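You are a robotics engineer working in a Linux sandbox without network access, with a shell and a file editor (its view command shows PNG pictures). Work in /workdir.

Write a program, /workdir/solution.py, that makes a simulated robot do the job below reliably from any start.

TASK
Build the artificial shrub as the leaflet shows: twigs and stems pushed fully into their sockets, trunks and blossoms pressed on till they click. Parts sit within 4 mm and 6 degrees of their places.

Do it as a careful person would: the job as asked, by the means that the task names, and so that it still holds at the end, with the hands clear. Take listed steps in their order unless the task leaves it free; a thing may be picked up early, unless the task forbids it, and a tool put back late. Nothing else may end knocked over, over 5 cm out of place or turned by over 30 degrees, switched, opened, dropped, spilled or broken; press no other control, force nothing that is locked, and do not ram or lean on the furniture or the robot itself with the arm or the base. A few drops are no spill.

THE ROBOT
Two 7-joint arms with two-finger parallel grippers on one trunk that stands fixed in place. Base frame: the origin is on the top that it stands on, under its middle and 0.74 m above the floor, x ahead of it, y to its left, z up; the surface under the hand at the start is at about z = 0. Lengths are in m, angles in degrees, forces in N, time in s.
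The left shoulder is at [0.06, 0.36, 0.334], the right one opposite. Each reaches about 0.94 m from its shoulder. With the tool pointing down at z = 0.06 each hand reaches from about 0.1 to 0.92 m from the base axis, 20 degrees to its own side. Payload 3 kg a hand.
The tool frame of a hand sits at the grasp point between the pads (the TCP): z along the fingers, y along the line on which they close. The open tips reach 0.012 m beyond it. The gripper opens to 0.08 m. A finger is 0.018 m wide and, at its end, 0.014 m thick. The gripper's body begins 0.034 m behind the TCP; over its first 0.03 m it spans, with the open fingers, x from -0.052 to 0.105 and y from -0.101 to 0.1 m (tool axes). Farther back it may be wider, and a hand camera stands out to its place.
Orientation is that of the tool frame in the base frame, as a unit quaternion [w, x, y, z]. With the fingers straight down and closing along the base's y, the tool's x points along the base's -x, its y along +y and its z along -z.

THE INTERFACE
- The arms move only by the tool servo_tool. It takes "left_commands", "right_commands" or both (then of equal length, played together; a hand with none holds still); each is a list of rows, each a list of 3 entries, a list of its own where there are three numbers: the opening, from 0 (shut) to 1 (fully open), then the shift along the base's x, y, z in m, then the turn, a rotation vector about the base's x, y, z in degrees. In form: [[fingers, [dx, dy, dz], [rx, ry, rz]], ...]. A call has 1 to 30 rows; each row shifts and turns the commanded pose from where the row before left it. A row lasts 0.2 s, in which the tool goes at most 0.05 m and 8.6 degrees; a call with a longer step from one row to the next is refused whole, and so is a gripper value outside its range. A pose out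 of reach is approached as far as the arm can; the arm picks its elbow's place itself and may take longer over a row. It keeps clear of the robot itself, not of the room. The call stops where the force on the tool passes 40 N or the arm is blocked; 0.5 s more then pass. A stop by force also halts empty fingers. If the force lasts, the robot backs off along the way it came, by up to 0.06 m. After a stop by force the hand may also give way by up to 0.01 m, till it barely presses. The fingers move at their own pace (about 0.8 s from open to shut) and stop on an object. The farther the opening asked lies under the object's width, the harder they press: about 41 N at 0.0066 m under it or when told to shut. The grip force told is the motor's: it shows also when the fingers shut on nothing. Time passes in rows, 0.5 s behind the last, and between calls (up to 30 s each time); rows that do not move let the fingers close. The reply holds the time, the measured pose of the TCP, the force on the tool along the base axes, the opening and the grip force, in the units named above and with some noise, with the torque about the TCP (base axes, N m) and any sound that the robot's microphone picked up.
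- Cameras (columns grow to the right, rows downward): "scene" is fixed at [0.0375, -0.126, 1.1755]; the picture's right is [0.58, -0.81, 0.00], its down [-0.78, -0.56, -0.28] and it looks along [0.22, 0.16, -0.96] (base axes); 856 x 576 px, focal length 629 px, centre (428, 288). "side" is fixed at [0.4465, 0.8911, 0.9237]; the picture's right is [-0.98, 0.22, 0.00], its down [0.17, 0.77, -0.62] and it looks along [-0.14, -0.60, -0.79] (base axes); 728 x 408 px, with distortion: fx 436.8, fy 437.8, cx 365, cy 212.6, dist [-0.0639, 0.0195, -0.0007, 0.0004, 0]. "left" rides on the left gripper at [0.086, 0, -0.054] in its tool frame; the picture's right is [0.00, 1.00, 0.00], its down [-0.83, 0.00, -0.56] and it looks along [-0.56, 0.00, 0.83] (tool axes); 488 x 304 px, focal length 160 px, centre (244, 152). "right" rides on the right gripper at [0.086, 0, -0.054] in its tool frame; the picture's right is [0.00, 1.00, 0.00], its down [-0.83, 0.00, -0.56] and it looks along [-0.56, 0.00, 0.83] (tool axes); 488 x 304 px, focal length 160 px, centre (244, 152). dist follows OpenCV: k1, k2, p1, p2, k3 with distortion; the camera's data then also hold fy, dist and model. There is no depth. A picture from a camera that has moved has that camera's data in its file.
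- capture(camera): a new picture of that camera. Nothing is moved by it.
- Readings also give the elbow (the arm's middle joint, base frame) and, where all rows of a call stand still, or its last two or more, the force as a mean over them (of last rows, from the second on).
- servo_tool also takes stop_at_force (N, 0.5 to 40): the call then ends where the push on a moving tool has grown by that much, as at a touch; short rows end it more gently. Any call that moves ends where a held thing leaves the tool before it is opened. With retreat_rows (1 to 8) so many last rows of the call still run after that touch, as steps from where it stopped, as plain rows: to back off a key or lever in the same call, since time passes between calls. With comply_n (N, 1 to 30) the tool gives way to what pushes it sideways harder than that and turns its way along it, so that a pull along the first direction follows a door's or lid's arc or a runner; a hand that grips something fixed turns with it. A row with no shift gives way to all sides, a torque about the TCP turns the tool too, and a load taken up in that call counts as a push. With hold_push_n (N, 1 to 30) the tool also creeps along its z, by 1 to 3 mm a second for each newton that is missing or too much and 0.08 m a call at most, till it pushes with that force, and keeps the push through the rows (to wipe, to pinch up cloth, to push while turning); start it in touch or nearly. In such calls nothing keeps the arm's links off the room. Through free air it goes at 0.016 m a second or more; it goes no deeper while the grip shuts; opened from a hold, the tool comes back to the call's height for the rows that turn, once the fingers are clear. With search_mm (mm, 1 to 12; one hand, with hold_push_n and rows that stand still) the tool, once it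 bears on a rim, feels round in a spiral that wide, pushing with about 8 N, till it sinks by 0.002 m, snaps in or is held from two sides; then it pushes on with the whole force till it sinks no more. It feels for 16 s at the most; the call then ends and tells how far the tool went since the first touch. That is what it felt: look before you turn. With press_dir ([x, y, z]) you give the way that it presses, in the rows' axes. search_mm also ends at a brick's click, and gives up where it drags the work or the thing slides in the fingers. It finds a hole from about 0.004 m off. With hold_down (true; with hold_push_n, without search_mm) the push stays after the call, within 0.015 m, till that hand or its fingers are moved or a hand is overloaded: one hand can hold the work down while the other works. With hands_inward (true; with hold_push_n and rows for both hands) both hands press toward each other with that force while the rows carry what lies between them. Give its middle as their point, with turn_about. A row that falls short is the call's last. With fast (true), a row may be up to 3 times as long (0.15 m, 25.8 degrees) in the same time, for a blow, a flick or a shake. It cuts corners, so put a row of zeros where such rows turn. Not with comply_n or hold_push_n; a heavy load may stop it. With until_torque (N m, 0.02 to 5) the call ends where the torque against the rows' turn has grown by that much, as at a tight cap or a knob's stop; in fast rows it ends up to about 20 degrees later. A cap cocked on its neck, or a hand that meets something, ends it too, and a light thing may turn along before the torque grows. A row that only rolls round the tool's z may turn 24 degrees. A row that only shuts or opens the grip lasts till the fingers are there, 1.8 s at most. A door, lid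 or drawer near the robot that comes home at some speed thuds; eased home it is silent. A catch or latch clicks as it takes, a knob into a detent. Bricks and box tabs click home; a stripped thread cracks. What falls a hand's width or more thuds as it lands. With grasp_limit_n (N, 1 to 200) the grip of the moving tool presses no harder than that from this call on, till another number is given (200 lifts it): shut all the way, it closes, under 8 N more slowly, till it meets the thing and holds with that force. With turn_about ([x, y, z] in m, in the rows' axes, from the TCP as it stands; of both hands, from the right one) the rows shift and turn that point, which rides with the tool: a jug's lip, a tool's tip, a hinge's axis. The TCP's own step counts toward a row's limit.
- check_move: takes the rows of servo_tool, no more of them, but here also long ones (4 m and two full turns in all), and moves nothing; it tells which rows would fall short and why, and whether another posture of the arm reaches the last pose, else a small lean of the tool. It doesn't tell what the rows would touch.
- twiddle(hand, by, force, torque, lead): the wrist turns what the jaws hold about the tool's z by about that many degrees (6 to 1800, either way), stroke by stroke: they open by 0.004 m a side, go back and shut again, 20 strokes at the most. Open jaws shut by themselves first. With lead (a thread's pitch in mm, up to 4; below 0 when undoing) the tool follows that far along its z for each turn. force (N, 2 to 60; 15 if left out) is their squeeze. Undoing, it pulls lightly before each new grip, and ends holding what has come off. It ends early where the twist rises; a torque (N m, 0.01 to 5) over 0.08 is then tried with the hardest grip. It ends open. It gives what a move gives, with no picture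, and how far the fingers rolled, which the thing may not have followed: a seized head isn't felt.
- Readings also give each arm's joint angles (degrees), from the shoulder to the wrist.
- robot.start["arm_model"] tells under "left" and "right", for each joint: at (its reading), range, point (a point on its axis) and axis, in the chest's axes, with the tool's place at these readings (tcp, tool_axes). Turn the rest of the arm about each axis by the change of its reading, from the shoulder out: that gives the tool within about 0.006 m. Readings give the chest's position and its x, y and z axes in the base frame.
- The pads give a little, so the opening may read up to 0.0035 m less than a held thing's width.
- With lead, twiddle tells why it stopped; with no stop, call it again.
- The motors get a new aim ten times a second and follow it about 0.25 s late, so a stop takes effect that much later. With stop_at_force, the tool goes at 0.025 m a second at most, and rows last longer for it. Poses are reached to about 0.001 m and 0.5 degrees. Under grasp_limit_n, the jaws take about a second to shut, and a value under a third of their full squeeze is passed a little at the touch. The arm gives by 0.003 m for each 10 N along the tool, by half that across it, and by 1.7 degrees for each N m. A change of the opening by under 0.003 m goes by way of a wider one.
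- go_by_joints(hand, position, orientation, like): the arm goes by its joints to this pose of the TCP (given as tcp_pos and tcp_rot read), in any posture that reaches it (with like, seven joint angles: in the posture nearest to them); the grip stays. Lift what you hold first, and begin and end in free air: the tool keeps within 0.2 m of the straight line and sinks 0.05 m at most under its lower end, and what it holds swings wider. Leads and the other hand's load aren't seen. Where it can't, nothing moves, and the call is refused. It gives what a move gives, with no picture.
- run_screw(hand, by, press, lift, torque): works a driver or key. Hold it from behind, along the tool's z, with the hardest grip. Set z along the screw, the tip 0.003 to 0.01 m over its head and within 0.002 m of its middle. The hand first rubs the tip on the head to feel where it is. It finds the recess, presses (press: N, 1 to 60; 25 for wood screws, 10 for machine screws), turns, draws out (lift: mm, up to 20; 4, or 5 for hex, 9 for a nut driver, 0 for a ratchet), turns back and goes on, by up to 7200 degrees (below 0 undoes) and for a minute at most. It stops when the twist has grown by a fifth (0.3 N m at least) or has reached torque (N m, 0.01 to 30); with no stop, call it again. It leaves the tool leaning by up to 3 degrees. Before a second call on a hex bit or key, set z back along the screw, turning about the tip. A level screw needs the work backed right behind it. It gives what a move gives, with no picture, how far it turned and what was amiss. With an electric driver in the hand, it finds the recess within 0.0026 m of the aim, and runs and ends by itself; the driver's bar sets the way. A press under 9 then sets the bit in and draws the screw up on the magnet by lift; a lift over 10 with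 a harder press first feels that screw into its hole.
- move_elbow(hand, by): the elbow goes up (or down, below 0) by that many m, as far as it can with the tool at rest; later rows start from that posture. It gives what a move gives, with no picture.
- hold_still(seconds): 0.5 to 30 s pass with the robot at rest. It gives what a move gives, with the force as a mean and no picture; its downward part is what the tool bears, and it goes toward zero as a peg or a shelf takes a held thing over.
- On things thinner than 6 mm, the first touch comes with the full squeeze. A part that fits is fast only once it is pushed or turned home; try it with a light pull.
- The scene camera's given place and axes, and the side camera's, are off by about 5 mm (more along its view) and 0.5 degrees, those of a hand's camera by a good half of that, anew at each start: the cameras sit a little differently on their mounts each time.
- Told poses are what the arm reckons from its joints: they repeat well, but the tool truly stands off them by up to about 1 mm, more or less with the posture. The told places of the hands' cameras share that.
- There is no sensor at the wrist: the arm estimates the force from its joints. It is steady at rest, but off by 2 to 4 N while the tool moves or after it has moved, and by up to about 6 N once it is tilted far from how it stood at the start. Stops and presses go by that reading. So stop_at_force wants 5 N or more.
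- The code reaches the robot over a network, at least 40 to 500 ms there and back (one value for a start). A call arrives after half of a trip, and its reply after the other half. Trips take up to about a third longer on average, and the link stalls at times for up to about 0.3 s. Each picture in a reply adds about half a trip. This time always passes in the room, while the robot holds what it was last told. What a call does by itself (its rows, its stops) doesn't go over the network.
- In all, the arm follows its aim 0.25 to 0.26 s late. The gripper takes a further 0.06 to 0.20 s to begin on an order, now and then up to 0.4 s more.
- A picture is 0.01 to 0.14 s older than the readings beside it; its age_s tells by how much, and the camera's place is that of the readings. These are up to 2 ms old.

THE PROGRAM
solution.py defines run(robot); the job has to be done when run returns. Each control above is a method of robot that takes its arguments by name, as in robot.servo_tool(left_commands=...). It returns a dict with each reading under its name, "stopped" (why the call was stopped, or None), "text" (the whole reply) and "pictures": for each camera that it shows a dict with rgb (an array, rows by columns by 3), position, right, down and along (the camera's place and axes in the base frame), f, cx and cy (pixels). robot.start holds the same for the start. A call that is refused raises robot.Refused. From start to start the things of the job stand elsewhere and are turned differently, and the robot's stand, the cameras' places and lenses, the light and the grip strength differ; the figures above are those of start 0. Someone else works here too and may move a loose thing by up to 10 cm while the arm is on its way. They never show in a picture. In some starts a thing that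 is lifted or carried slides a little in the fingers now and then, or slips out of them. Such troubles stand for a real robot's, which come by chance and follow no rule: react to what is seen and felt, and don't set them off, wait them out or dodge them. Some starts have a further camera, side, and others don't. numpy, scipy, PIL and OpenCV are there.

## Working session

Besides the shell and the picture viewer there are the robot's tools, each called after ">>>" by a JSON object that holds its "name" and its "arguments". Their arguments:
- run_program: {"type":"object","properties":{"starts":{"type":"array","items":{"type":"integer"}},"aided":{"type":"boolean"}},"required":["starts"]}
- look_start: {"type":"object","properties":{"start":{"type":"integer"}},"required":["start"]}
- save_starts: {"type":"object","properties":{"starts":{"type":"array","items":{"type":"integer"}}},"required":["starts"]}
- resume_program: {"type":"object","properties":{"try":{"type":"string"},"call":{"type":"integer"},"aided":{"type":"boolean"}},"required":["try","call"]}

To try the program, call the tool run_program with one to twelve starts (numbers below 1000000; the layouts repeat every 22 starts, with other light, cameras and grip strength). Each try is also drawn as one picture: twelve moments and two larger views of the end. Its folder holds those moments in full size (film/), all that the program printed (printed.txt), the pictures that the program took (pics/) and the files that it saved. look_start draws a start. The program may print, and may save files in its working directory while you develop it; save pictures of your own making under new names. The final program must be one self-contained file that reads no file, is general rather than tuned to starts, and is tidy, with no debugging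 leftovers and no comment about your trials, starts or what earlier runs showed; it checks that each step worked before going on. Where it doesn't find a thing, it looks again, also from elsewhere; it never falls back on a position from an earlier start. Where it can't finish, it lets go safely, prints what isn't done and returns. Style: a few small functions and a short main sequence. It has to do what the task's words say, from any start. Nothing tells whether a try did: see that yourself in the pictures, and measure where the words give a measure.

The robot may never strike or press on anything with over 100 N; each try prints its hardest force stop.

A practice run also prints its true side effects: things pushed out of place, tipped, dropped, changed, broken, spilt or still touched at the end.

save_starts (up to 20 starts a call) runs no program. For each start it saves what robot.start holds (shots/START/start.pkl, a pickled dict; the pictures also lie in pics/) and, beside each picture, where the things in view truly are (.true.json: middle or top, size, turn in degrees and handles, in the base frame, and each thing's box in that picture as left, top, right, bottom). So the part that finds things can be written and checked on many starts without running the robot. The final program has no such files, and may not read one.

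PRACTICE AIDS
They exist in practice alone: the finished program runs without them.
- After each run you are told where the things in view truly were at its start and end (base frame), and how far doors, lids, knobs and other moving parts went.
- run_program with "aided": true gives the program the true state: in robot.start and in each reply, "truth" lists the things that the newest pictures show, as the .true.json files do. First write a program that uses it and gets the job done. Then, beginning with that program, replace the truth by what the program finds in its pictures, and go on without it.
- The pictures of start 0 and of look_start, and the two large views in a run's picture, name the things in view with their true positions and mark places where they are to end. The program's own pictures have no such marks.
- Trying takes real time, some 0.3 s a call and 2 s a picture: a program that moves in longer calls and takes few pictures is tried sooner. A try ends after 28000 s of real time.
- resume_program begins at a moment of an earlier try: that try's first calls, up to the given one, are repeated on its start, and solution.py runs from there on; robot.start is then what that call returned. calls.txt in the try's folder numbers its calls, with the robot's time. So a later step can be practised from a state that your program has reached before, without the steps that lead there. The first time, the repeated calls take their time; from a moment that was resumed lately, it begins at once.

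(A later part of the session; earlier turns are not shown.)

```bash
cd /workdir; cat src/1_geometry.py src/2_parts.py
```

```text
"""Builds the artificial shrub: moss ring, lower trunk, twigs, upper trunk, stems, blossoms.

Poses are 4 x 4 matrices in the base frame; lengths are in m and angles in degrees.
"""
import functools
import itertools
from collections import namedtuple

import cv2
import numpy as np
from scipy.spatial import ConvexHull, cKDTree
from scipy.spatial.transform import Rotation

X, Y, Z = np.eye(3)
CIRCLE = np.array([(np.cos(a), np.sin(a)) for a in np.radians(np.arange(0, 360, 30))])
RANDOM = np.random.default_rng(0)


class Trouble(Exception):
    """A step did not work."""


class NoWay(Trouble):
    """An arm found no way to a place."""


# ---------------------------------------------------------------- geometry

def unit(v):
    return np.asarray(v, float) / np.linalg.norm(v)


def shift(x=0.0, y=0.0, z=0.0):
    pose = np.eye(4)
    pose[:3, 3] = x, y, z
    return pose


def turn(axis, degrees):
    pose = np.eye(4)
    pose[:3, :3] = Rotation.from_rotvec(np.radians(degrees) * np.asarray(axis, float)).as_matrix()
    return pose


def inverse(pose):
    return np.linalg.inv(pose)


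def carry(pose, points):
    """Points given in the frame of the pose, expressed in the outer frame."""
    return np.asarray(points) @ pose[:3, :3].T + pose[:3, 3]


def rotation_between(a, b):
    """Rotation vector, in degrees, that turns pose a into pose b."""
    return np.degrees(Rotation.from_matrix(b[:3, :3] @ a[:3, :3].T).as_rotvec())


def twist_of(pose):
    return np.r_[pose[:3, 3], Rotation.from_matrix(pose[:3, :3]).as_rotvec()]


def angle(u, v):
    return np.degrees(np.arccos(np.clip(unit(u) @ unit(v), -1, 1)))


def thin_out(points, spacing):
    return points[np.unique(np.round(points / spacing).astype(int), axis=0, return_index=True)[1]]


class Frame:
    """A pose that rides on a parent frame. If it has a home, a fit keeps it near that."""

    def __init__(self, local, parent=None, home=None):
        self.local, self.parent, self.home = local, parent, home

    def at(self, view=None):
        """The pose in the base frame: now, or when the view was taken."""
        return self.parent.at(view) @ self.local if self.parent else self.local

    def chain(self, view=None):
        """This frame and those that it rides on, each with its pose."""
        return [(self, self.at(view))] + (self.parent.chain(view) if self.parent else [])


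def play(parent=None):
    """A frame for a small unknown offset."""
    return Frame(np.eye(4), parent, np.eye(4))


def tube(z0, r0, z1, r1, pose=np.eye(4), sides=16):
    """Corners of a cone or cylinder along z, from sizes in mm."""
    a = np.linspace(0, 2 * np.pi, sides, endpoint=False)
    rims = [np.c_[r * np.cos(a), r * np.sin(a), np.full(sides, z)] for z, r in ((z0, r0), (z1, r1))]
    return carry(pose, np.vstack(rims) / 1000)


def hoop(section, count):
    """Convex pieces of a ring with this section of (radius, height) corners in mm."""
    corners = np.insert(np.array(section) / 1000, 1, 0, axis=1)
    return [np.vstack([carry(turn(Z, 360 * k / count), corners) for k in (i, i + 1)]) for i in range(count)]


def box(xs, ys, zs):
    """Corners of a box, from sizes in mm."""
    return np.array(list(itertools.product(xs, ys, zs))) / 1000


def lathe(colour, *profile):
    """Pieces of a round body with this profile of (height, radius) corners in mm."""
    return [(colour, tube(*low, *high)) for low, high in zip(profile, profile[1:]) if high[0] > low[0]]


def leaves(heading, foot, radius, height, width, bend):
    """A pair of leaves that grow from the axis at the foot's height to a tip at the radius and height, in mm."""
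    along = np.array([radius - 2, 0, height - foot])
    outline = [[2, side * w * width / 2, foot] + t * along + unit(np.cross(along, Y)) * bend * 4 * t * (1 - t)
               for t, w in ((0, 0.1), (0.2, 0.7), (0.45, 1), (0.7, 0.75), (1, 0.02)) for side in (-1, 1)]
    return [('green', carry(turn(Z, heading + half), np.array(outline) / 1000)) for half in (0, 180)]


def fill(corners, spacing):
    """Points throughout a convex piece."""
    for _ in range(2 if len(corners) <= 8 else 1):
        steps = np.linspace(0, 1, int(np.linalg.norm(np.ptp(corners, axis=0)) / spacing) + 2)[:, None, None, None]
        seeds = corners[::len(corners) // 64 + 1]
        corners = thin_out((seeds[:, None] * steps + seeds[None] * (1 - steps)).reshape(-1, 3), spacing)
    return corners


# ---------------------------------------------------------------- the parts
# Each part's frame has its origin at the lower end and z along its axis.

def branch(heading, lean, radius, height):
    """Frame at the mouth of a socket, with z pointing out of it."""
    return turn(Z, heading) @ shift(radius, 0, height) @ turn(Y, lean)


def sockets(mouths):
    return [piece for mouth in mouths for piece in
            (('brown', tube(-35, 6.7, 0, 7.85, mouth)), ('black', tube(0, 4.3, 0.05, 4.3, mouth)))]


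TWIG_MOUTHS = [branch(h, 62, 0.0349, 0.0546) for h in (0, 180)] + [branch(h, 52, 0.0309, 0.088) for h in (90, 270)]
STEM_MOUTHS = [branch(h, 48, 0.0294, 0.0504) for h in (0, 180)] + [shift(z=0.0797)]
PAGE = shift(y=-0.0965) @ turn(X, -29.5)
FIGURES = [(x, 9, (102, 152)) for x in (-152, -50, 51)] + [(-100, 12, (18, 80)), (102, 5, (20, 80)),
                                                          (102, 32, (44, 54)), (43, 38, (90, 96))]
SLOT = box((-6.7, 6.7), (-4.3, 4.3), (80,))
SHAFT = (0, 3.8), (21.6, 3.8), (21.6, 5.9), (45.4, 5.8), (52, 2.7)

PARTS = 'ring', 'lower', 'twig', 'upper', 'stem', 'blossom'
KEYED, SQUAT, LEAFY = ('lower', 'upper'), ('ring', 'blossom'), ('twig', 'stem')
SHAPES = {
    'planter': [('grey', tube(0, 55, 66, 67, sides=32)), ('brown', tube(68.5, 61, 68.6, 61, sides=32)),
                ('yellow', tube(68.6, 11.9, 80, 11.9)), ('black', SLOT)]
    + [('grey', piece) for piece in hoop([(61, 68.6), (61, 70), (66.8, 70), (66.8, 66)], 32)],
    'ring': [('green', piece) for piece in hoop([(15.5, 0), (15.5, 13.6), (26.9, 13.6), (29, 8.5), (28, 0)], 16)],
    'lower': [('grey', box((-6.5, 6.5), (-4, 4), (0, 22))), ('black', box((-6.9, 6.9), (-4.4, 4.4), (106,)))]
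    + lathe('brown', (22, 11.9), (31, 10.4), (81, 9.6), (86, 11.4), (106, 11.3)) + sockets(TWIG_MOUTHS),
    'upper': [('grey', box((-6.6, 6.6), (-4.1, 4.1), (0, 16))), ('black', tube(0, 4.3, 0.05, 4.3, STEM_MOUTHS[2]))]
    + lathe('brown', (16, 10.3), (22, 9.1), (55, 7.8), (79.7, 7.6)) + sockets(STEM_MOUTHS[:2]),
    'twig': lathe('brown', *SHAFT, (112, 2.7)) + leaves(0, 54, 38.7, 77.2, 24.3, 4.9)
    + leaves(90, 65.8, 39.5, 98, 27.6, 5.5) + leaves(0, 81.4, 37.6, 119.3, 28.7, 5.9)
    + leaves(90, 95.2, 32.2, 135.4, 27.6, 5.7) + leaves(0, 107.6, 17.5, 153.3, 25.4, 5.4),
    'stem': lathe('green', *SHAFT, (73.8, 2.7), (77.4, 5.5), (79.3, 5.5)) + lathe('grey', (79.3, 3), (88.5, 3))
    + leaves(0, 52.9, 36, 62.5, 20.1, 3.7) + leaves(90, 59.6, 34.8, 65.7, 19.1, 3.5),
    'blossom': lathe('green', (0, 11.5), (14.6, 11)) + lathe('pink', (14, 18), (17.2, 22.7), (24.1, 16.2))
    + lathe('yellow', (26.2, 4.2), (28, 2.7)),
    'twig block': [('wood', box((x, x + 40), (-25, 25), (0, 26))) for x in range(-160, 160, 40)],
    'stem block': [('wood', box((x, x + 46), (-25, 25), (0, 26))) for x in range(-115, 115, 46)],
    'trunk block': [('wood', box((x, x + 34), (-35, 35), (0, 30))) for x in range(-85, 85, 34)],
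    'leaflet': [('grey', carry(PAGE, box((x, x + 35), (0,), (z, z + 38)))) for x in range(-210, 210, 35) for z in range(0, 304, 38)]
    + [('ink', carry(PAGE, box((x - w, x + w), (0,), zs))) for x, w, zs in FIGURES],
}
CLOUDS = {kind: thin_out(np.vstack([fill(c, 0.003) for _, c in shape]), 0.003) for kind, shape in SHAPES.items()}
CORNERS = {kind: np.vstack([corners for _, corners in shape]) for kind, shape in SHAPES.items()}
ENDS = {kind: np.cumsum([len(corners) for _, corners in shape]) for kind, shape in SHAPES.items()}
Joint = namedtuple('Joint', 'host seats depth')
# For each part: what it goes into or onto, its seats there, and over how long a way it is engaged.
JOINTS = {'ring': Joint('planter', [shift(z=0.0668)], 0.0135),
          'lower': Joint('planter', [shift(z=0.0584)], 0.022),
          'twig': Joint('lower', [mouth @ shift(z=-0.0191) for mouth in TWIG_MOUTHS], 0.0202),
          'upper': Joint('lower', [shift(z=0.09)], 0.016),
          'stem': Joint('upper', [mouth @ shift(z=-0.0191) for mouth in STEM_MOUTHS], 0.0202),
          'blossom': Joint('stem', [shift(z=0.0803)], 0.009)}


class Thing(Frame):
    def __init__(self, kind, local, parent=None):
        super().__init__(local, parent)
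        self.kind, self.sunk, self.seat, self.tried, self.moves = kind, 0.0, None, [], 0

    def cloud(self):
        return carry(self.at(), CLOUDS[self.kind])

    def middle(self):
        return carry(self.at(), CLOUDS[self.kind].mean(0))

    def mount(self, seat, spin):
        """Note that the part is in this seat."""
        self.seat, self.parent = seat, seat.parent
        self.local = self.home = seat.local @ turn(Z, spin)
        self.sunk = 0 if self.kind in SQUAT else JOINTS[self.kind].depth + 0.002

    def loosen(self):
        """Note that the part is neither held nor seated."""
        self.local, self.parent, self.seat, self.home = self.at(), None, None, None

    def is_home(self):
        offset = inverse(self.home) @ self.local
        return np.linalg.norm(offset[:3, 3]) < 0.0035 and angle(offset[:3, 2], Z) < 7

    def stands(self):
        """Whether it stands upright on the table. If so, its pose is made exactly so."""
        if self.parent or abs(self.local[2, 3]) > 0.005 or angle(self.local[:3, 2], Z) > (12 if self.kind in SQUAT else 5):
            return False
        middle = carry(self.local, CLOUDS[self.kind].mean(0)[2] * Z)
        self.local = shift(*middle[:2]) @ turn(Z, np.degrees(np.arctan2(*self.local[1::-1, 0])))
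        return True

    def with_riders(self, things):
        """This thing and all that is built on it."""
        return [thing for thing in things if thing is self or self in dict(thing.chain())]


def open_seats(things, kind):
    """The empty seats for a kind of part, on the planter and on what is built already."""
    hosts = [thing for thing in things if thing.kind == JOINTS[kind].host and (thing.seat or thing.kind == 'planter')]
    return [Frame(seat, host) for host in hosts for seat in JOINTS[kind].seats
            if not any(thing.seat and thing.parent is host and thing.seat.local is seat for thing in things)]


def yet_to_come(things):
    """Stand-ins for the parts that the shrub still lacks."""
    ghosts = []
    for kind in PARTS:
        for seat in open_seats(things + ghosts, kind):
            ghosts.append(Thing(kind, None))
            ghosts[-1].mount(seat, 0)
    return ghosts
```

```bash
cd /workdir; cat src/3_arms.py
```

```text
# ---------------------------------------------------------------- the arms

DOWN = turn(Y, 180)
LEAST_WRIST_BEND = 6
STIFFNESS = 3000
LEVERS = np.radians([0.65, 0.65, 0.5, 0.55, 0.35, 0.35, 0.12])
Plan = namedtuple('Plan', 'cost posture tag')
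UPPER_ARM, FOREARM, WRIST_TO_TCP = np.array([[0.0825, 0, 0.316], [-0.0825, 0, 0.384], [-0.088, 0, 0.207]])
POLE = np.vstack([np.linspace((-0.015, 0, 0.08, 0.025), (-0.17, 0, 0.8, 0.025), 24), (-0.15, 0, 0.88, 0.12),
                  np.linspace((-0.12, 0, 0.087, 0.03), (0.052, 0, 0.087, 0.03), 9), (0, 0, 0.02, 0.055), (0, 0, 0.05, 0.045)])


def about(axis, radians):
    """Rotation matrices about one axis."""
    (x, y, z), radians = axis, radians[:, None, None]
    cross = np.array([(0, -z, y), (z, 0, -x), (-y, x, 0)])
    return np.eye(3) + np.sin(radians) * cross + (1 - np.cos(radians)) * (cross @ cross)


def camera_pose(picture):
    pose = shift(*picture['position'])
    pose[:3, :3] = Rotation.from_matrix(np.transpose([picture[k] for k in ('right', 'down', 'along')])).as_matrix()
    return pose


def hand_balls(width):
    """The hand as balls (x, y, z, radius) in the tool frame."""
    balls = [(x, y, -0.046, 0.013) for x in (-0.008, 0.008) for y in np.linspace(-0.09, 0.09, 11)]
    balls += [(0, y, -0.063, 0.026) for y in np.linspace(-0.078, 0.078, 7)]
    balls += [(0, y, -0.088, 0.03) for y in np.linspace(-0.075, 0.075, 7)]
    balls += [(-0.038, 0, -0.056, 0.019), (-0.038, 0, -0.072, 0.019), (0.093, 0, -0.065, 0.019),
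              (0.066, 0, -0.076, 0.009), (0.048, 0, -0.083, 0.009), (0, 0.07, -0.125, 0.03), (0, -0.07, -0.125, 0.03)]
    balls += [(0, 0, z, 0.048) for z in (-0.14, -0.175, -0.21, -0.25)]
    for side in (-1, 1):
        balls += [(x, side * (width / 2 + 0.007), z, 0.0072) for x in (-0.003, 0.003) for z in (0.0055, -0.004)]
        balls += [(0, side * (width / 2 + 0.013), -0.016, 0.011), (0, side * (width / 2 + 0.017), -0.027, 0.012)]
    return np.array(balls)


@functools.cache
def part_balls(kind):
    points = thin_out(CLOUDS[kind], 0.01)
    return np.c_[points, np.full(len(points), 0.002)]


def gap_between(a, b):
    """Least gap between two sets of balls; the first may be a stack of sets."""
    distance = np.sqrt(np.maximum((a[..., :3] ** 2).sum(-1)[..., None] + (b[..., :3] ** 2).sum(-1)[..., None, :]
                                  - 2 * a[..., :3] @ np.swapaxes(b[..., :3], -1, -2), 0))
    return (distance - a[..., 3, None] - b[..., None, :, 3]).min((-1, -2))


class Obstacles:
    """What a hand has to keep clear of: the table, the room round it, points on things, and the rest of the robot."""

    def __init__(self, points, balls, floor=0.0):
        self.tree, self.balls, self.floor = cKDTree(points, compact_nodes=False, balanced_tree=False), balls, floor

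    def gap(self, balls):
        x, y, z, radius = np.moveaxis(balls, -1, 0)
        things = self.tree.query(balls[..., :3], eps=0.05, distance_upper_bound=0.1)[0] - 0.001
        room = np.maximum(np.minimum(0.45 - abs(x - 0.3), 0.9 - abs(y)), z - 0.3)
        return (np.minimum(np.minimum(things, room), z - self.floor + 0.002) - radius).min(-1)


class Arm:
    def __init__(self, robot, name):
        self.robot, self.name = robot, name
        model = robot.start['arm_model'][name]
        self.low, self.high = np.array(model['range'], float).T
        self.low[5] = LEAST_WRIST_BEND
        self.shoulder = np.add(robot.start['chest position'], model['point'][0])
        self.mirror = np.sign(model['axis'][0][2])
        self.signs = np.where(np.arange(7) % 2, 1, self.mirror)
        self.opening, self.load, self.grey, self.slack = 1.0, None, None, play()
        self.grip = play(self)
        self.read(robot.start)
        self.aim = self.pose
        self.camera = Frame(inverse(self.pose) @ camera_pose(robot.start['pictures'][name]), self)

    def at(self, view=None):
        """The tool's true pose: the told one, with the slack by which it is off in this posture."""
        pose, slack = view.tools[self] if view else (self.pose, self.slack)
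        return pose @ slack.local

    def chain(self, view=None):
        return [(view.tools[self][1] if view else self.slack, self.at(view))]

    def read(self, reply):
        self.pose = shift(*reply[self.name + '_tcp_pos'])
        self.pose[:3, :3] = Rotation.from_quat(np.roll(reply[self.name + '_tcp_rot'], -1)).as_matrix()
        self.joints = np.array(reply[self.name + '_joint angles'])
        self.width = reply[self.name + '_grip_width']
        self.force = np.array(reply[self.name + '_contact_force'])
        return reply

    def postures(self, pose):
        """All joint angles that reach the pose, on a grid of the last joint."""
        a7 = np.radians(np.arange(self.low[6] + 2, self.high[6], 4)) * self.mirror
        r6 = pose[:3, :3] @ about(Z, -a7)
        wrist = pose[:3, 3] - r6 @ WRIST_TO_TCP - self.shoulder
        l1, l2 = np.linalg.norm(UPPER_ARM), np.linalg.norm(FOREARM)
        with np.errstate(invalid='ignore', divide='ignore'):
            a4 = (np.arccos(((wrist ** 2).sum(1) - l1 ** 2 - l2 ** 2) / (2 * l1 * l2))
                  + np.arcsin(UPPER_ARM[0] / l1) - np.arcsin(FOREARM[0] / l2))
            ux = UPPER_ARM[0] * np.cos(a4) - UPPER_ARM[2] * np.sin(a4) + FOREARM[0]
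            uz = UPPER_ARM[0] * np.sin(a4) + UPPER_ARM[2] * np.cos(a4) + FOREARM[2]
            v = np.einsum('nji,nj->ni', r6, wrist)
            a5 = np.arcsin(-v[:, 1] / ux)
        found = np.flatnonzero(np.isfinite(a5))
        if not len(found):
            return np.empty((0, 7))
        a5 = np.r_[a5[found], np.pi - a5[found]]
        a4, a7, r6, ux, uz, v = (value[np.r_[found, found]] for value in (a4, a7, r6, ux, uz, v))
        a6 = np.arctan2(ux * np.cos(a5), uz) - np.arctan2(v[:, 0], v[:, 2])
        r3 = r6 @ about(Y, -a6) @ about(Z, -a5) @ about(Y, -a4)
        a1, a2 = np.arctan2(r3[:, 1, 2], r3[:, 0, 2]), np.arccos(np.clip(r3[:, 2, 2], -1, 1))
        a3 = np.arctan2(r3[:, 2, 1], -r3[:, 2, 0])
        q = np.vstack([np.c_[a1, a2, a3, a4, a5, a6, a7], np.c_[a1 + np.pi, -a2, a3 + np.pi, a4, a5, a6, a7]])
        middle = (self.low + self.high) / 2
        q = (np.degrees(q) * self.signs - middle + 180) % 360 - 180 + middle
        return q[self.leeway(q) > 3]

    def leeway(self, q):
        return np.minimum(q - self.low, self.high - q).min(-1)

    def body(self, q):
        """For each row of joint angles: the tool's pose, and balls for the column, upper arm and forearm."""
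        a = np.radians(np.atleast_2d(q)) * self.signs
        r2 = about(Z, a[:, 0]) @ about(Y, a[:, 1])
        r3 = r2 @ about(Z, a[:, 2])
        r4 = r3 @ about(Y, a[:, 3])
        r5 = r4 @ about(Z, a[:, 4])
        r6 = r5 @ about(Y, a[:, 5])
        shoulder = np.tile(self.shoulder, (len(a), 1))
        elbow = shoulder + r3 @ UPPER_ARM
        wrist = elbow + r4 @ FOREARM
        tool = np.tile(np.eye(4), (len(a), 1, 1))
        tool[:, :3, :3], tool[:, :3, 3] = r6 @ about(Z, a[:, 6]), wrist + r6 @ WRIST_TO_TCP

        def balls(origin, axes, *rows):
            rows = np.array(rows) * (1, self.mirror, 1, 1)
            return np.dstack([origin[:, None] + rows[:, :3] @ np.swapaxes(axes, 1, 2), np.tile(rows[:, 3], (len(a), 1))])

        column = balls(shoulder, np.tile(np.eye(3), (len(a), 1, 1)), (-0.07, 0, -0.3, 0.09), (0, 0, -0.29, 0.075),
                       (0, 0, -0.23, 0.065), (0, 0, -0.17, 0.06), (0, 0, -0.11, 0.062), (0, 0, -0.06, 0.065))
        turret = balls(shoulder, about(Z, a[:, 0]), (0, -0.07, 0, 0.062), (0, 0.07, 0, 0.062), (0, 0, 0, 0.06))
        upper = np.hstack([balls(shoulder, r2, (0, 0.03, 0.07, 0.06), (0, 0, 0.13, 0.06), (0, 0, 0.19, 0.06)),
                           balls(elbow, r3, (-0.06, 0, -0.07, 0.062), (0, -0.055, 0, 0.06), (0, 0.055, 0, 0.06),
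                                 (0, 0, 0, 0.06))])
        fore = np.hstack([balls(wrist, r5, (0, 0, -0.3, 0.062), (0, 0, -0.24, 0.06), (0, 0.03, -0.19, 0.055),
                                (0, 0.07, -0.14, 0.04), (0, 0.08, -0.1, 0.04), (0, 0.08, -0.05, 0.045),
                                (0, 0.075, 0, 0.055), (0, 0.01, 0, 0.053)),
                          balls(wrist, r6, (-0.045, 0, 0, 0.052))])
        return tool, np.hstack([column, turret]), upper, fore

    def held(self):
        """The load's pose in the tool frame."""
        return self.grip.local @ self.load.local

    def own_balls(self):
        """The hand and its load as balls in the tool frame."""
        hand = hand_balls(self.width)
        return np.vstack([hand, placed(self.held(), part_balls(self.load.kind))]) if self.load else hand

    def all_balls(self, joints, berth=0.0):
        """The arm and the hand as balls, those of the arm larger by the berth."""
        tool, *links = self.body(joints)
        balls = np.hstack([*links, placed(tool, hand_balls(self.width))])[0]
        balls[balls[:, 3] >= 0.04, 3] += berth
        return balls

    def gaps(self, q, balls, obstacles):
        """The least gap, for each row of joint angles, with these balls riding on the tool.

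        Gaps to the robot itself have their margins taken off already, and so count tenfold.
        """
        tool, column, upper, fore = self.body(q)
        hand = placed(tool, balls)
        own = np.min([gap_between(np.hstack([upper, fore, hand]), obstacles.balls) - 0.004,
                      gap_between(hand, np.hstack([column, upper])) - 0.03, gap_between(fore[:, 3:], column) - 0.02,
                      gap_between(hand[:, balls[:, 2] > -0.12], fore[:, :6]) + 0.02], axis=0)
        return np.min([obstacles.gap(hand), obstacles.gap(np.hstack([upper[:, 3:], fore])) - 0.012, 10 * own], axis=0)

    def plan(self, poses, balls, obstacles, margin, tag=None):
        """The best way through poses that follow each other closely, or None."""
        room = obstacles.gap(placed(np.array(poses), balls)).min()
        q = self.postures(poses[0]) if room > margin else ()
        if not len(q):
            return None
        cost = np.abs(q - self.joints).mean(1) / 200 - self.body(q)[2][:, -1, 2] + 60 * max(0.012 - room, 0)
        chain = [q]
        for pose in poses[1:]:
            options = self.postures(pose)
            if not len(options):
                return None
            distance = np.abs(q[:, None] - options).max(-1)
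            q = options[distance.argmin(1)]
            cost += np.where(distance.min(1) > 30, np.inf, distance.min(1) / 100)
            chain.append(q)
        chain = np.array(chain)
        cost += np.maximum(20 - self.leeway(chain).min(0), 0) ** 2 / 200
        best = [i for i in np.argsort(cost)[:48:3] if np.isfinite(cost[i])]
        for some in filter(None, (best[:2], best[2:])):
            gaps = self.gaps(chain[:, some].reshape(-1, 7), balls, obstacles).reshape(len(poses), -1).min(0)
            costs = cost[some] + 20 * np.maximum(min(room, 0.03) - gaps, 0) + np.where(gaps > margin, 0, np.inf)
            if np.isfinite(costs.min()):
                return Plan(costs.min(), chain[0, some[costs.argmin()]], tag)
        return None

    def route(self, goal, obstacles, effort):
        """Joint waypoints to the goal, by growing a tree from each end and shortening what they find."""
        balls, ends = self.own_balls(), np.array([self.joints, goal])
        end_gaps = self.gaps(ends, balls, obstacles) - 0.002

        def advance(a, b):
            """The farthest point on the line from a to b that is reached with the margin."""
            q = np.linspace(a, b, int(joint_distance(a, b) / 0.015) + 2)
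            needed = np.minimum((end_gaps + 0.05 * joint_distance(q[:, None], ends)).min(1), margin)
            for i in range(1, len(q), 8):
                blocked = self.gaps(q[i:i + 8], balls, obstacles) < needed[i:i + 8]
                if blocked.any():
                    return q[i + blocked.argmax() - 1]
            return b

        trees = [[[ends[0]]], [[ends[1]]]]
        aim = ends[0]
        for step in range(effort):
            margin, paths = max(0.03 - step / 10000, 0.008), []
            for tree in trees[::1 if step % 2 else -1]:
                paths.append(tree[joint_distance(np.array([path[-1] for path in tree]), aim).argmin()])
                aim, wanted = advance(paths[-1][-1], aim), aim
                if joint_distance(aim, paths[-1][-1]) > 0:
                    tree.append(paths[-1] + [aim])
            if aim is wanted:
                way = paths[0] + [aim] + paths[1][::-1]
                log('  route', step) if step > 60 else 0  #dbg
                return shorten(way if step % 2 else way[::-1], lambda a, b: advance(a, b) is b)[1:]
            tree = trees[step % 2]
            aim = np.clip(RANDOM.normal(tree[RANDOM.integers(len(tree))][-1], RANDOM.choice((8, 20, 50))), self.low + 4, self.high - 4)
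        raise NoWay(f'there is no free way for the {self.name} arm')

    def travel(self, goal, obstacles, effort=2000):
        """Go by the joints to a posture, round the obstacles."""
        for _ in range(8):
            if all(self.follow(q, obstacles) for q in self.route(goal, obstacles, effort)):
                return
            if np.abs(self.body(goal)[0][0] - self.pose).max() < 0.002:
                return
        raise NoWay(f'the {self.name} arm did not get to its place')

    def follow(self, goal, obstacles):
        """Hop along the line to a posture, in shorter hops near things. Tells whether the arm kept to the line."""
        path = np.linspace(self.joints, goal, int(np.abs(goal - self.joints).max() / 5) + 2)
        tools, _, _, forearms = self.body(path)
        room = obstacles.gap(placed(tools, self.own_balls()))
        at = 0
        while at < len(path) - 1:
            end = at + 1
            while end + 1 < len(path) and is_direct(tools[at:end + 2, :3, 3]) and 5 * (end - at) < 20 + 1200 * room[at:end + 2].min():
                end += 1
            while not self.hop(tools[end], path[end]):
                if end == at + 1:
                    self.move(tools[end], 0.04)
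                    break
                end = (at + end + 1) // 2
            at = end
            if np.abs(self.body(self.joints)[3] - forearms[at]).max() > 0.03:
                log('off', self.name, path[at].round(), self.joints.round())  #dbg
                return False
        return True

    def hop(self, pose, like):
        """Go by the joints to a pose, in a posture like this one. Tells whether the robot agreed to."""
        try:
            reply = self.robot.go_by_joints(hand=self.name, position=pose[:3, 3].tolist(), like=like.tolist(),
                                            orientation=np.roll(Rotation.from_matrix(pose[:3, :3]).as_quat(), 1).tolist())
        except self.robot.Refused:
            log('refused', self.joints, like.round())  #dbg
            return False
        self.slack, self.aim = play(), pose
        self.take_in(reply)
        return True

    def take_in(self, reply, may_stop=False):
        self.read(reply)
        if reply['stopped']:
            self.aim = self.pose
            if not may_stop:
                raise Trouble(f'the {self.name} arm was stopped')
        return reply

    def servo(self, way, spin=0 * Z, rows=1, **options):
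        """Shift and turn the commanded pose, in equal rows."""
        steps = np.diff(np.round(np.linspace(0 * Z, way, rows + 1), 4), axis=0)
        spins = np.diff(np.round(np.linspace(0 * Z, spin, rows + 1), 1), axis=0)
        commands = [[self.opening, step.tolist(), spin.tolist()] for step, spin in zip(steps, spins)]
        place = self.aim[:3, 3] + steps.sum(0)
        self.aim = turn(spins.sum(0), 1) @ self.aim
        self.aim[:3, 3] = place
        return self.take_in(self.robot.servo_tool(**{self.name + '_commands': commands}, **options), 'stop_at_force' in options)

    def move(self, pose, step):
        """Move the tool straight through free air to a told pose. Returns by how much it missed."""
        way, spin = pose[:3, 3] - self.aim[:3, 3], rotation_between(self.aim, pose)
        self.servo(way, spin, int(min(max(np.linalg.norm(way) / step, np.linalg.norm(spin) / 6) + 1, 30)))
        miss = max(np.linalg.norm(self.lag()), np.linalg.norm(rotation_between(self.aim, self.pose)) / 600)
        if miss > 0.0012:
            log('    miss', (self.lag() * 1000).round(1), rotation_between(self.aim, self.pose).round(1))  #dbg
            self.aim = self.pose
        return miss

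    def glide(self, pose, step=0.03):
        """Move the tool straight through free air, and make sure that it got there."""
        pose = pose @ inverse(self.slack.local)
        if self.move(pose, step) > 0.0012 and self.move(pose, step) > 0.004:
            raise Trouble(f'the {self.name} arm fell short')

    def lag(self):
        """How far the tool is held back from where it was told to go."""
        return self.aim[:3, 3] - self.pose[:3, 3]

    def set_fingers(self, width, **options):
        self.opening = float(np.clip(width / 0.08, 0, 1))
        self.servo(0 * Z, **options)


def cheapest(options):
    return min(filter(None, options), key=lambda option: option.cost, default=None)


def joint_distance(a, b):
    return np.linalg.norm((a - b) * LEVERS, axis=-1)


def is_direct(path):
    """Whether a hop may take this path of the tool."""
    strays = np.linalg.norm(path - np.linspace(path[0], path[-1], len(path)), axis=1).max()
    return strays < 0.1 and path[:, 2].min() > min(path[0, 2], path[-1, 2]) - 0.03


def placed(poses, balls):
    """The balls of a frame at its pose, or at each of its poses."""
    centres = balls[:, :3] @ np.swapaxes(poses[..., :3, :3], -1, -2) + poses[..., None, :3, 3]
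    return np.concatenate([centres, 0 * centres[..., :1] + balls[:, 3:]], -1)


def shorten(way, free):
    for _ in range(2):
        dense = [q for a, b in zip(way, way[1:]) for q in (a, (a + b) / 2)] + [way[-1]]
        way, at = [dense[0]], 0
        while at < len(dense) - 1:
            at = next(i for i in range(len(dense) - 1, at, -1) if i == at + 1 or free(dense[at], dense[i]))
            way.append(dense[at])
        way.reverse()
    return way
```

```bash
cd /workdir; cat src/4_vision.py src/5_finding.py
```

```text
# ---------------------------------------------------------------- seeing

# Shares of a thing's outline that have to lie on edges in the pictures.
FAINT, PLAIN, FAIR, CLEAR = 0.2, 0.3, 0.4, 0.55


def ramp(value, low, high):
    return np.clip((value - low) / (high - low), 0, 1)


def sample(image, pixels):
    pixels = np.asarray(pixels, np.float32) - 0.5
    return cv2.remap(np.float32(image), pixels[..., 0], pixels[..., 1], cv2.INTER_LINEAR, borderMode=cv2.BORDER_REPLICATE)


def overlaps(pixels, window):
    return ((pixels.max(-2) > window[0]) & (pixels.min(-2) < window[1])).all(-1)


class View:
    """A picture of a hand's camera, with where the robot was when it was taken."""

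    def __init__(self, picture, arm, arms):
        self.arm, self.focal = arm, picture['f']
        self.centre = np.array([picture['cx'], picture['cy']])
        self.tools, self.camera = {a: (a.pose, a.slack) for a in arms}, arm.camera
        self.image = picture['rgb']
        self.size = np.array(self.image.shape[1::-1])
        self.balls = np.vstack([POLE] + [a.all_balls(a.joints) for a in arms])
        self.colours = None

    def logs(self):
        return np.log(cv2.GaussianBlur(np.float32(self.image), (0, 0), 0.6) + 6)

    def project(self, points):
        """Pixels and depths of points."""
        local = carry(inverse(self.camera.at(self)), points)
        return self.centre + self.focal * local[..., :2] / np.maximum(local[..., 2:], 0.005), local[..., 2]

    def inside(self, pixels, depth):
        return (depth > 0.02) & (pixels > 3).all(-1) & (pixels < self.size - 3).all(-1)

    def table_logs(self):
        """The colours seen where the middle of the table lies."""
        pixels, depth = self.project(np.mgrid[0.15:0.5:0.01, -0.45:0.45:0.01, 0:1].reshape(3, -1).T)
        return self.logs()[tuple(pixels[self.inside(pixels, depth)].astype(int).T[::-1])]

    def colour(self, name):
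        """How much each pixel looks like this colour, judged against the grey of the table."""
        if self.colours is None:
            red, green, blue = np.moveaxis(self.logs() - self.arm.grey, 2, 0)
            u, v, light = red - green, blue - green, (red + green + blue) / 3
            warm = ramp(np.minimum(u, -v), 0.04, 0.13)
            green, pink, brown = ramp(-u - 0.35 * v, 0.08, 0.24), ramp(u + v, 0.2, 0.45), warm * ramp(light, -0.15, -0.55)
            colours = {'green': green, 'pink': pink, 'warm': warm, 'grey': 1 - np.max([green, pink, warm], axis=0),
                       'bark': brown - 0.7 * cv2.morphologyEx(brown, cv2.MORPH_OPEN, np.ones((25, 25))),
                       'yellow': ramp(-v, 0.2, 0.5), 'black': ramp(light, -0.3, -2.5),
                       'ink': ramp(cv2.medianBlur(np.uint8(light * 50 + 190), 15) - (light * 50 + 190), 1, 8)}
            self.colours = {key: np.uint8(255 * value) for key, value in colours.items()}
        return self.colours[name] / np.float32(255)

    def robot_pieces(self, window):
        """The outlines of the balls that stand for the robot."""
        rays, radii = self.balls[:, :3] - self.camera.at(self)[:3, 3], self.balls[:, 3] + 0.002
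        distance = np.linalg.norm(rays, axis=1)
        side = np.cross(rays, (0.3, 0.5, 0.8))
        axes = np.stack([side, np.cross(rays / distance[:, None], side)], 1) / np.linalg.norm(side, axis=1)[:, None, None]
        widths = radii / np.sqrt(np.maximum(1 - (radii / distance) ** 2, 0.1))
        pixels, depth = self.project(self.balls[:, None, :3] + CIRCLE @ axes * widths[:, None, None])
        shown = overlaps(pixels, window) & (depth.max(1) > 0.02) & (distance > np.maximum(radii, 0.035))
        return [(distance[i], None, 'hand' if distance[i] < 0.14 else 'arm', None, cv2.convexHull(np.float32(pixels[i]))[:, 0])
                for i in np.flatnonzero(shown)]

    def draw(self, things, window=None):
        """The pieces of the things from far to near, and a double-size map of which one each pixel shows."""
        window = (0, self.size) if window is None else window
        pieces, eye = self.robot_pieces(window), self.camera.at(self)[:3, 3]
        for thing in things:
            points = carry(thing.at(self), CORNERS[thing.kind])
            pixels, depth = self.project(points)
            if not overlaps(pixels, window):
                continue
            distance = np.linalg.norm(points - eye, axis=1)
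            for (colour, corners), end in zip(SHAPES[thing.kind], ENDS[thing.kind]):
                own = np.s_[end - len(corners):end]
                if depth[own].min() > 0.012 and corners[:, 2].max() > thing.sunk:
                    hull = cv2.convexHull(pixels[own].astype(np.float32), returnPoints=False)[:, 0]
                    far = distance[own].mean() if thing.kind in PARTS else distance[own].max()
                    pieces.append((far, thing, colour, corners[hull], pixels[own][hull]))
        pieces.sort(key=lambda piece: -piece[0])
        labels = np.full(2 * self.size[::-1], -1, np.int16)
        for i, piece in enumerate(pieces):
            cv2.fillConvexPoly(labels, np.round(piece[4] * 16 - 4).astype(np.int32), i, shift=3)
        return pieces, labels

    def outlines(self, wanted, things):
        """For each wanted thing, its visible outline: points in its frame, normals in the picture, and colours."""
        pixels, depth = self.project(np.vstack([carry(thing.at(self), CORNERS[thing.kind]) for thing in wanted]))
        pixels = pixels[self.inside(pixels, depth)]
        if not len(pixels):
            return []
        pieces, labels = self.draw(things, (pixels.min(0) - 9, pixels.max(0) + 9))
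        colours = np.array([piece[2] for piece in pieces] + ['table'])
        found = {}
        for i, (_, thing, colour, corners, pixels) in enumerate(pieces):
            if thing not in wanted:
                continue
            sides = np.roll(pixels, -1, 0) - pixels
            lengths = np.linalg.norm(sides, axis=1) + 1e-9
            at = np.interp(np.arange(0.7, lengths.sum(), 1.5), np.r_[0, lengths.cumsum()], np.arange(len(sides) + 1))
            side, part = at.astype(int), at[:, None] % 1
            points = corners[side] + part * (np.roll(corners, -1, 0) - corners)[side]
            normals = (sides[:, ::-1] * (1, -1) / lengths[:, None])[side]
            where, depth = self.project(carry(thing.at(self), points))
            shown = self.inside(where, depth)
            within, beyond, farther = (labels[tuple(((where + d * normals) * 2 * shown[:, None]).astype(int).T[::-1])]
                                       for d in (-0.7, 0.7, 1.8))
            shown &= (colours[within] == colour) & (beyond < i)
            for label in (beyond, farther):
                shown &= (colours[label] != colour) & (colours[label] != 'hand')
            found.setdefault((thing, colour), []).append(np.c_[points, normals][shown])
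        return [(thing, colour, np.vstack(rows)) for (thing, colour), rows in found.items() if sum(map(len, rows))]

    def edges(self, pixels, normals, colour, reach):
        """How far along each normal the edge of a patch of this colour lies, and how plain it is."""
        offsets = np.arange(-reach - 2, reach + 2.1, 0.5)
        lines = pixels[:, None] + offsets[:, None] * normals[:, None]
        aside = 0.7 * normals[:, None, ::-1] * (1, -1)
        values = np.mean(np.split(sample(self.image, np.vstack([lines + aside, lines - aside])), 2), axis=0)
        alike = sample(self.colour('warm' if colour in ('brown', 'wood') else colour), lines)
        step = values[:, 5:-3] - values[:, 3:-5]
        contrast = np.linalg.norm(step, axis=2)
        score = contrast / (values[:, :-8] + values[:, 8:] + 50).mean(2)
        score *= (0.15 + alike[:, 1:-7]) * (1.3 - alike[:, 7:-1]) * np.exp(-0.5 * (offsets[4:-4] / reach) ** 2)
        if colour in ('brown', 'green', 'black'):
            score *= np.where(step.sum(2) > 0, 1, 0.3)
        peak = (contrast[:, 1:-1] >= contrast[:, :-2]) & (contrast[:, 1:-1] > contrast[:, 2:])
        score = score[:, 1:-1] * peak
        row, best = np.arange(len(score)), score.argmax(1)
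        before, top, after = (contrast[row, best + k] for k in range(3))
        fraction = np.clip((before - after) / (before - 2 * top + after - 1e-6) / 2, -0.5, 0.5)
        return offsets[5:-5][best] + fraction / 2, ramp(score[row, best], 0.02, 0.16)


def fit(views, wanted, things, free, reaches=(6, 4, 3, 2, 2), with_slack=True):
    """Move the free frames till the outlines of the wanted things lie on the edges in the views.

    free gives, for each frame, how far it may be off along and about its own axes, in mm and degrees.
    Returns the share of the outline that has an edge on it.
    """
    slacks = {slack: (0.5, 0.1) for view in views for _, slack in view.tools.values() if with_slack}
    free = {**slacks, **free}
    spread = np.concatenate([np.r_[np.ones(3) * mm / 1000, np.ones(3) * np.radians(deg)] for mm, deg in free.values()])
    slots = {frame: np.s_[6 * i:6 * i + 6] for i, frame in enumerate(free)}
    moved = np.concatenate([np.zeros(6) if f.home is None else twist_of(inverse(f.home) @ f.local) for f in free]) / spread
    for reach in reaches:
        rows, misses, weights = [np.empty((0, len(spread)))], [[]], [[]]
        for view in views:
            eye = view.camera.at(view)
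            for thing, colour, outline in view.outlines(wanted, things):
                points, normals = carry(thing.at(view), outline[:, :3]), outline[:, 3:]
                pixels, depth = view.project(points)
                miss, weight = view.edges(pixels, normals, colour, reach)
                slope = np.c_[normals * view.focal, -(normals * (pixels - view.centre)).sum(1)] / depth[:, None] @ eye[:3, :3].T
                row = np.zeros((len(points), len(spread)))
                for sign, start in ((1, thing), (-1, view.camera)):
                    for frame, pose in start.chain(view):
                        if frame in slots:
                            row[:, slots[frame]] += sign * np.hstack([slope @ pose[:3, :3],
                                                                      np.cross(points - pose[:3, 3], slope) @ pose[:3, :3]])
                rows.append(row * spread)
                misses.append(miss)
                weights.append(weight)
        rows, misses, weights = np.vstack(rows), np.concatenate(misses), np.concatenate(weights)
        step = np.zeros(len(spread))
        for width in (2, 1, 0.5, 0.35):
            weighted = rows.T * weights / (1 + ((misses - rows @ step) / (width * reach)) ** 2) ** 2
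            normal = weighted @ rows + np.eye(len(spread))
            step = np.linalg.solve(normal, weighted @ misses - moved)
        moved += step
        for frame, slot in slots.items():
            twist = (step * spread)[slot]
            frame.local = frame.local @ shift(*twist[:3]) @ turn(twist[3:], np.degrees(1))
    return (weights * (np.abs(misses - rows @ step) < 0.9)).sum() / (len(weights) + 20)


def settle(views, thing, things, guesses=(), spread=(4, 6), enough=CLEAR):
    """Fit a thing from its own pose, and while that is poor from each guess and from around the best.

    Returns the share of its outline that the views bear out.
    """
    def attempt(local):
        thing.local = local
        return fit(views, thing.with_riders(things), things, {thing: spread}, (4, 3, 2), with_slack=False), thing.local

    def best():
        return max(tried, key=lambda result: result[0] + 0.05 * (result is tried[0]))

    tried = [attempt(thing.local)]
    tried += (attempt(guess) for guess in guesses if best()[0] < enough)
    middle = shift(*CLOUDS[thing.kind].mean(0))
    for scale in np.linspace(0, 1, 4):
        if 0.1 < best()[0] < CLEAR:
            move, spin = RANDOM.normal(0, scale, (2, 3))
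            tried.append(attempt(best()[1] @ middle @ shift(*move * spread[0] / 2000) @ turn(spin, spread[1]) @ inverse(middle)))
    log('    settle', thing.kind, np.round([t[0] for t in tried], 2))  #dbg
    share, thing.local = best()
    return share


def spins_of(thing):
    """The poses that a thing would have if it were turned about its axis."""
    return [thing.local @ turn(Z, spin) for spin in (20, -20, 40, -40, 60, -60, 80, -80)]


# ---------------------------------------------------------------- finding

CHANNELS = 'green', 'bark', 'pink', 'warm', 'ink'
TABLE = np.array([(-0.04, -0.8, -0.004), (0.7, 0.8, 0.172)])
STOCK = {'planter': 1, 'twig': 4, 'ring': 1, 'stem': 3, 'blossom': 3, 'twig block': 1, 'stem block': 1,
         'trunk block': 1, 'lower': 1, 'upper': 1, 'leaflet': 1}
USUAL_SCORE = {'planter': 0.75, 'twig': 0.42, 'ring': 0.75, 'stem': 0.45, 'blossom': 0.7, 'twig block': 0.75,
               'stem block': 0.75, 'trunk block': 0.75, 'lower': 0.48, 'upper': 0.52, 'leaflet': 0.35}
LOOK_ALIKES = {'twig': [turn(Z, 90) @ shift(z=z) for z in (-0.018, 0.018)], 'stem': [turn(Z, 90)], 'lower': [turn(Z, 90)],
               'blossom': [shift(z=0.036) @ DOWN]}


def template(kind):
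    """Points on a thing and beside it, with the channel that each is looked up in and its weight."""
    channel_of = {'green': 0, 'brown': 3 if kind == 'planter' else 1, 'pink': 2, 'wood': 3, 'ink': 4}
    pieces = [(fill(corners, 0.004), channel_of[colour]) for colour, corners in SHAPES[kind] if colour in channel_of]
    body = np.vstack([np.c_[points, np.full(len(points), channel)] for points, channel in pieces])
    if kind == 'blossom':
        body = body[body[:, 3] == 2]
    on = RANDOM.permutation(body)[:240]
    beside = body[RANDOM.integers(len(body), size=8000)]
    beside[:, :2] += 0.014 * CIRCLE[RANDOM.integers(12, size=8000)]
    beside = beside[cKDTree(body[:, :3]).query(beside[:, :3])[0] > 0.009][:160]
    weights = np.r_[np.full(len(on), 1 / len(on)), np.full(len(beside), -1 / len(beside))]
    return np.vstack([on, beside])[:, :3], np.vstack([on, beside])[:, 3].astype(int), weights


TEMPLATES = {kind: template(kind) for kind in SHAPES}


class Volume:
    """How much each place in a box looks like each colour, in all the views in which nothing known hides it."""
    STEP = 0.004

    def __init__(self, views, known):
        self.views, self.known = views, list(known)
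        self.origin, self.size = TABLE[0], np.round((TABLE[1] - TABLE[0]) / self.STEP).astype(int)
        sums, seen = np.zeros((2, *self.size[::-1], 3), np.float32), np.zeros((*self.size[::-1], 1), np.uint8)
        for view in views:
            pieces, labels = view.draw(known)
            tops = [carry(thing.at(view), corners)[:, 2].max() if thing else 1 for _, thing, _, corners, _ in pieces]
            cover = cv2.dilate(np.float32(tops + [-1])[labels[::2, ::2]], np.ones((3, 3)))
            layers = [np.log(view.colour(name) * 0.85 + 0.15) for name in CHANNELS] + [cover]
            images = cv2.merge(layers[:3]), cv2.merge(layers[3:])
            lens = np.c_[np.diag((view.focal, view.focal, 0))[:, :2], (*view.centre - 0.5, 1), 0 * Z]
            matrix = lens @ inverse(view.camera.at(view)) @ shift(*self.origin) @ np.diag((self.STEP,) * 3 + (1,))
            depth = matrix[2, 0] * np.arange(self.size[0]) + matrix[2, 1] * np.arange(self.size[1])[:, None]
            for k in range(self.size[2]):
                plane = np.c_[matrix[:, :2], matrix[:, 3] + k * matrix[:, 2]]
                cuts = [cv2.warpPerspective(image, plane, self.size[:2], flags=cv2.INTER_LINEAR | cv2.WARP_INVERSE_MAP,
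                                            borderValue=(0, 0, 1)) for image in images]
                shown = np.uint8((depth + plane[2, 2] > 0.03) & (cuts[1][..., 2] < self.origin[2] + k * self.STEP))
                for total, cut in zip(sums[:, k], cuts):
                    cv2.accumulate(cut, total, shown)
                seen[k, ..., 0] += shown
        self.values = np.empty((*self.size[::-1], len(CHANNELS)), np.float16)
        for k, count in enumerate(seen):
            logs = (np.dstack(sums[:, k])[..., :len(CHANNELS)] - 0.6) / (count + 0.3)
            self.values[k] = np.where(count > 1, (np.exp(logs) - 0.15) / 0.85, 0)
        for thing in known:
            self.erase(thing)

    def cells(self, points):
        index = np.clip(((points - self.origin) / self.STEP + 0.5).astype(int), 0, self.size - 1)
        return index[..., 2], index[..., 1], index[..., 0]

    def erase(self, thing):
        """Take out what a thing accounts for."""
        around = thin_out(thing.cloud(), self.STEP)[:, None] + np.mgrid[-1:2, -1:2, -1:2].reshape(3, -1).T * 0.006
        self.values[self.cells(around)] = 0

    def best_shift(self, things):
        """The shift over the table after which these things together fit best."""
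        ways = np.mgrid[-0.12:0.12:self.STEP, -0.12:0.12:self.STEP, 0:1].reshape(3, -1).T
        return shift(*ways[sum(self.score(t.kind, t.at()[:3, :3], t.at()[:3, 3] + ways) for t in things).argmax()])

    def score(self, kind, turns, places):
        """How well the kind of thing fits at each of these poses."""
        points, channels, weights = TEMPLATES[kind]
        turns = np.broadcast_to(turns, (*places.shape, 3)).reshape(-1, 3, 3)
        batches = zip(*(np.array_split(values, len(turns) // 100 + 1) for values in (turns, places.reshape(-1, 1, 3))))
        return np.concatenate([self.values[(*self.cells(points @ np.swapaxes(r, 1, 2) + p), channels)] @ weights
                               for r, p in batches]).reshape(places.shape[:-1])

    def search(self, kind, count=16000):
        """Different poses in which a kind of thing fits well and could rest on something, the best first, and its score."""
        points, channels, weights = TEMPLATES[kind]
        main = np.bincount(channels[weights > 0]).argmax()
        anchors = points[(channels == main) & (weights > 0)]
        corners = thin_out(CORNERS[kind][ConvexHull(CORNERS[kind], qhull_options='QJ').vertices], 0.004)
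        middle, highest = anchors.mean(0), 0.07 * (kind in PARTS)
        hot = np.argwhere(self.values[..., main] > 0.4)[:, ::-1] * self.STEP + self.origin
        if not len(hot):
            return [], 0
        tumbles = (np.arange(count) % 4 > 0) & (kind in PARTS)
        turns = np.where(tumbles[:, None, None], Rotation.random(count, RANDOM).as_matrix(), about(Z, RANDOM.uniform(0, 7, count)))
        places = RANDOM.choice(hot, count) - np.einsum('nij,nj->ni', turns, RANDOM.choice(anchors, count))
        lowest = (turns[:, 2] @ corners.T).min(1) + places[:, 2]
        places[:, 2] += np.clip(lowest, 0, highest * (np.arange(count) % 3 == 0)) - lowest
        scores = self.score(kind, turns, places) - 0.03 * tumbles
        for step, scale in enumerate(np.geomspace(1, 0.08, 22)):
            keep = best_unlike(kind, turns, places + turns @ middle, scores, max(int(200 * 0.87 ** step), 24))
            turns, places, scores, tumbles = turns[keep], places[keep], scores[keep], tumbles[keep]
            noise = RANDOM.normal(0, scale, (2, 12, len(keep), 3))
            spins = noise[0] * np.where(tumbles[:, None], 0.3, Z * (0.4 if kind in PARTS else 0.12))
            new_turns = Rotation.from_rotvec(spins.reshape(-1, 3)).as_matrix().reshape(12, -1, 3, 3) @ turns
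            new_places = places + (turns - new_turns) @ middle + noise[1] * 0.008
            lowest = (new_turns[..., 2, :] @ corners.T).min(2) + new_places[..., 2]
            new_places[..., 2] += np.clip(lowest, 0, highest) - lowest
            new_scores = self.score(kind, new_turns, new_places) - 0.03 * tumbles
            best = new_scores.argmax(0), np.arange(len(keep))
            better = new_scores[best] > scores
            for old, new in ((turns, new_turns), (places, new_places), (scores, new_scores)):
                old[better] = new[best][better]
        poses = np.tile(np.eye(4), (len(scores), 1, 1))
        poses[:, :3, :3], poses[:, :3, 3] = turns, places
        return [poses[i] for i in np.argsort(-scores) if scores[i] > 0.35 * USUAL_SCORE[kind]], scores.max()

    def confirm(self, kind, poses):
        """The thing at that one of the poses that the edges in the views bear out best, and its share."""
        tried = []
        for thing in (Thing(kind, pose) for pose in poses):
            views, things = nearest(self.views, thing), self.known + [thing]
            share = fit(views, [thing], things, {thing: (4, 6)}, (4, 3, 2), with_slack=False)
            tried.append((share * self.is_new(thing), thing, views, things))
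            if tried[-1][0] > CLEAR:
                break
        log('   confirm', kind, np.round([t[0] for t in tried], 2))  #dbg
        _, thing, views, things = max(tried, key=lambda result: result[0])
        if kind == 'ring' and thing.local[2, 2] < 0:
            thing.local = thing.local @ shift(z=0.0136) @ DOWN
        share = settle(views, thing, things, [thing.local @ change for change in LOOK_ALIKES.get(kind, ())], enough=1)
        return thing, share * self.is_new(thing)

    def is_new(self, thing):
        return all(np.linalg.norm(thing.middle() - other.middle()) > 0.014 for other in self.known)

    def pick_out(self, kinds, least_share):
        """Things of these kinds, the best fitting first."""
        found, best, kinds = [], {}, list(kinds)
        while kinds:
            best.update({kind: self.search(kind) for kind in dict.fromkeys(kinds) if kind not in best})
            kind = max(best, key=lambda k: best[k][1] / USUAL_SCORE[k])
            poses, score = best.pop(kind)
            if poses and kind in PARTS:
                thing, share = self.confirm(kind, poses)
            elif poses:
                thing, share = Thing(kind, poses[0]), score > 0.6 * USUAL_SCORE[kind]
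            if not poses or share < least_share:
                kinds = [k for k in kinds if k != kind]
                continue
            kinds.remove(kind)
            found.append(thing)
            self.known.append(thing)
            self.erase(thing)
            best = {k: (p, s) for k, (p, s) in best.items() if not p or self.score(k, p[0][:3, :3], p[0][:3, 3]) > s - 0.02}
        return found


def best_unlike(kind, turns, middles, scores, count):
    """Indices of the best scoring poses, leaving out those that are much like a better one."""
    marks = [middles / 0.015, turns[..., 2] / 0.4]
    if kind not in SQUAT:
        marks.append((turns[..., :, None, 0] * turns[..., None, :, 0]).reshape(-1, 9) / 0.5)
    marks, order, kept = np.hstack(marks), np.argsort(-scores)[:3000], []
    while len(order) and len(kept) < count:
        kept.append(order[0])
        order = order[np.linalg.norm(marks[order] - marks[order[0]], axis=1) > 1]
    return kept


def nearest(views, thing, count=6):
    """The views that show a thing from nearest by."""
    middle = thing.middle()
    showing = [view for view in views if view.inside(*view.project(middle))]
    return sorted(showing, key=lambda view: np.linalg.norm(view.camera.at(view)[:3, 3] - middle))[:count]
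```

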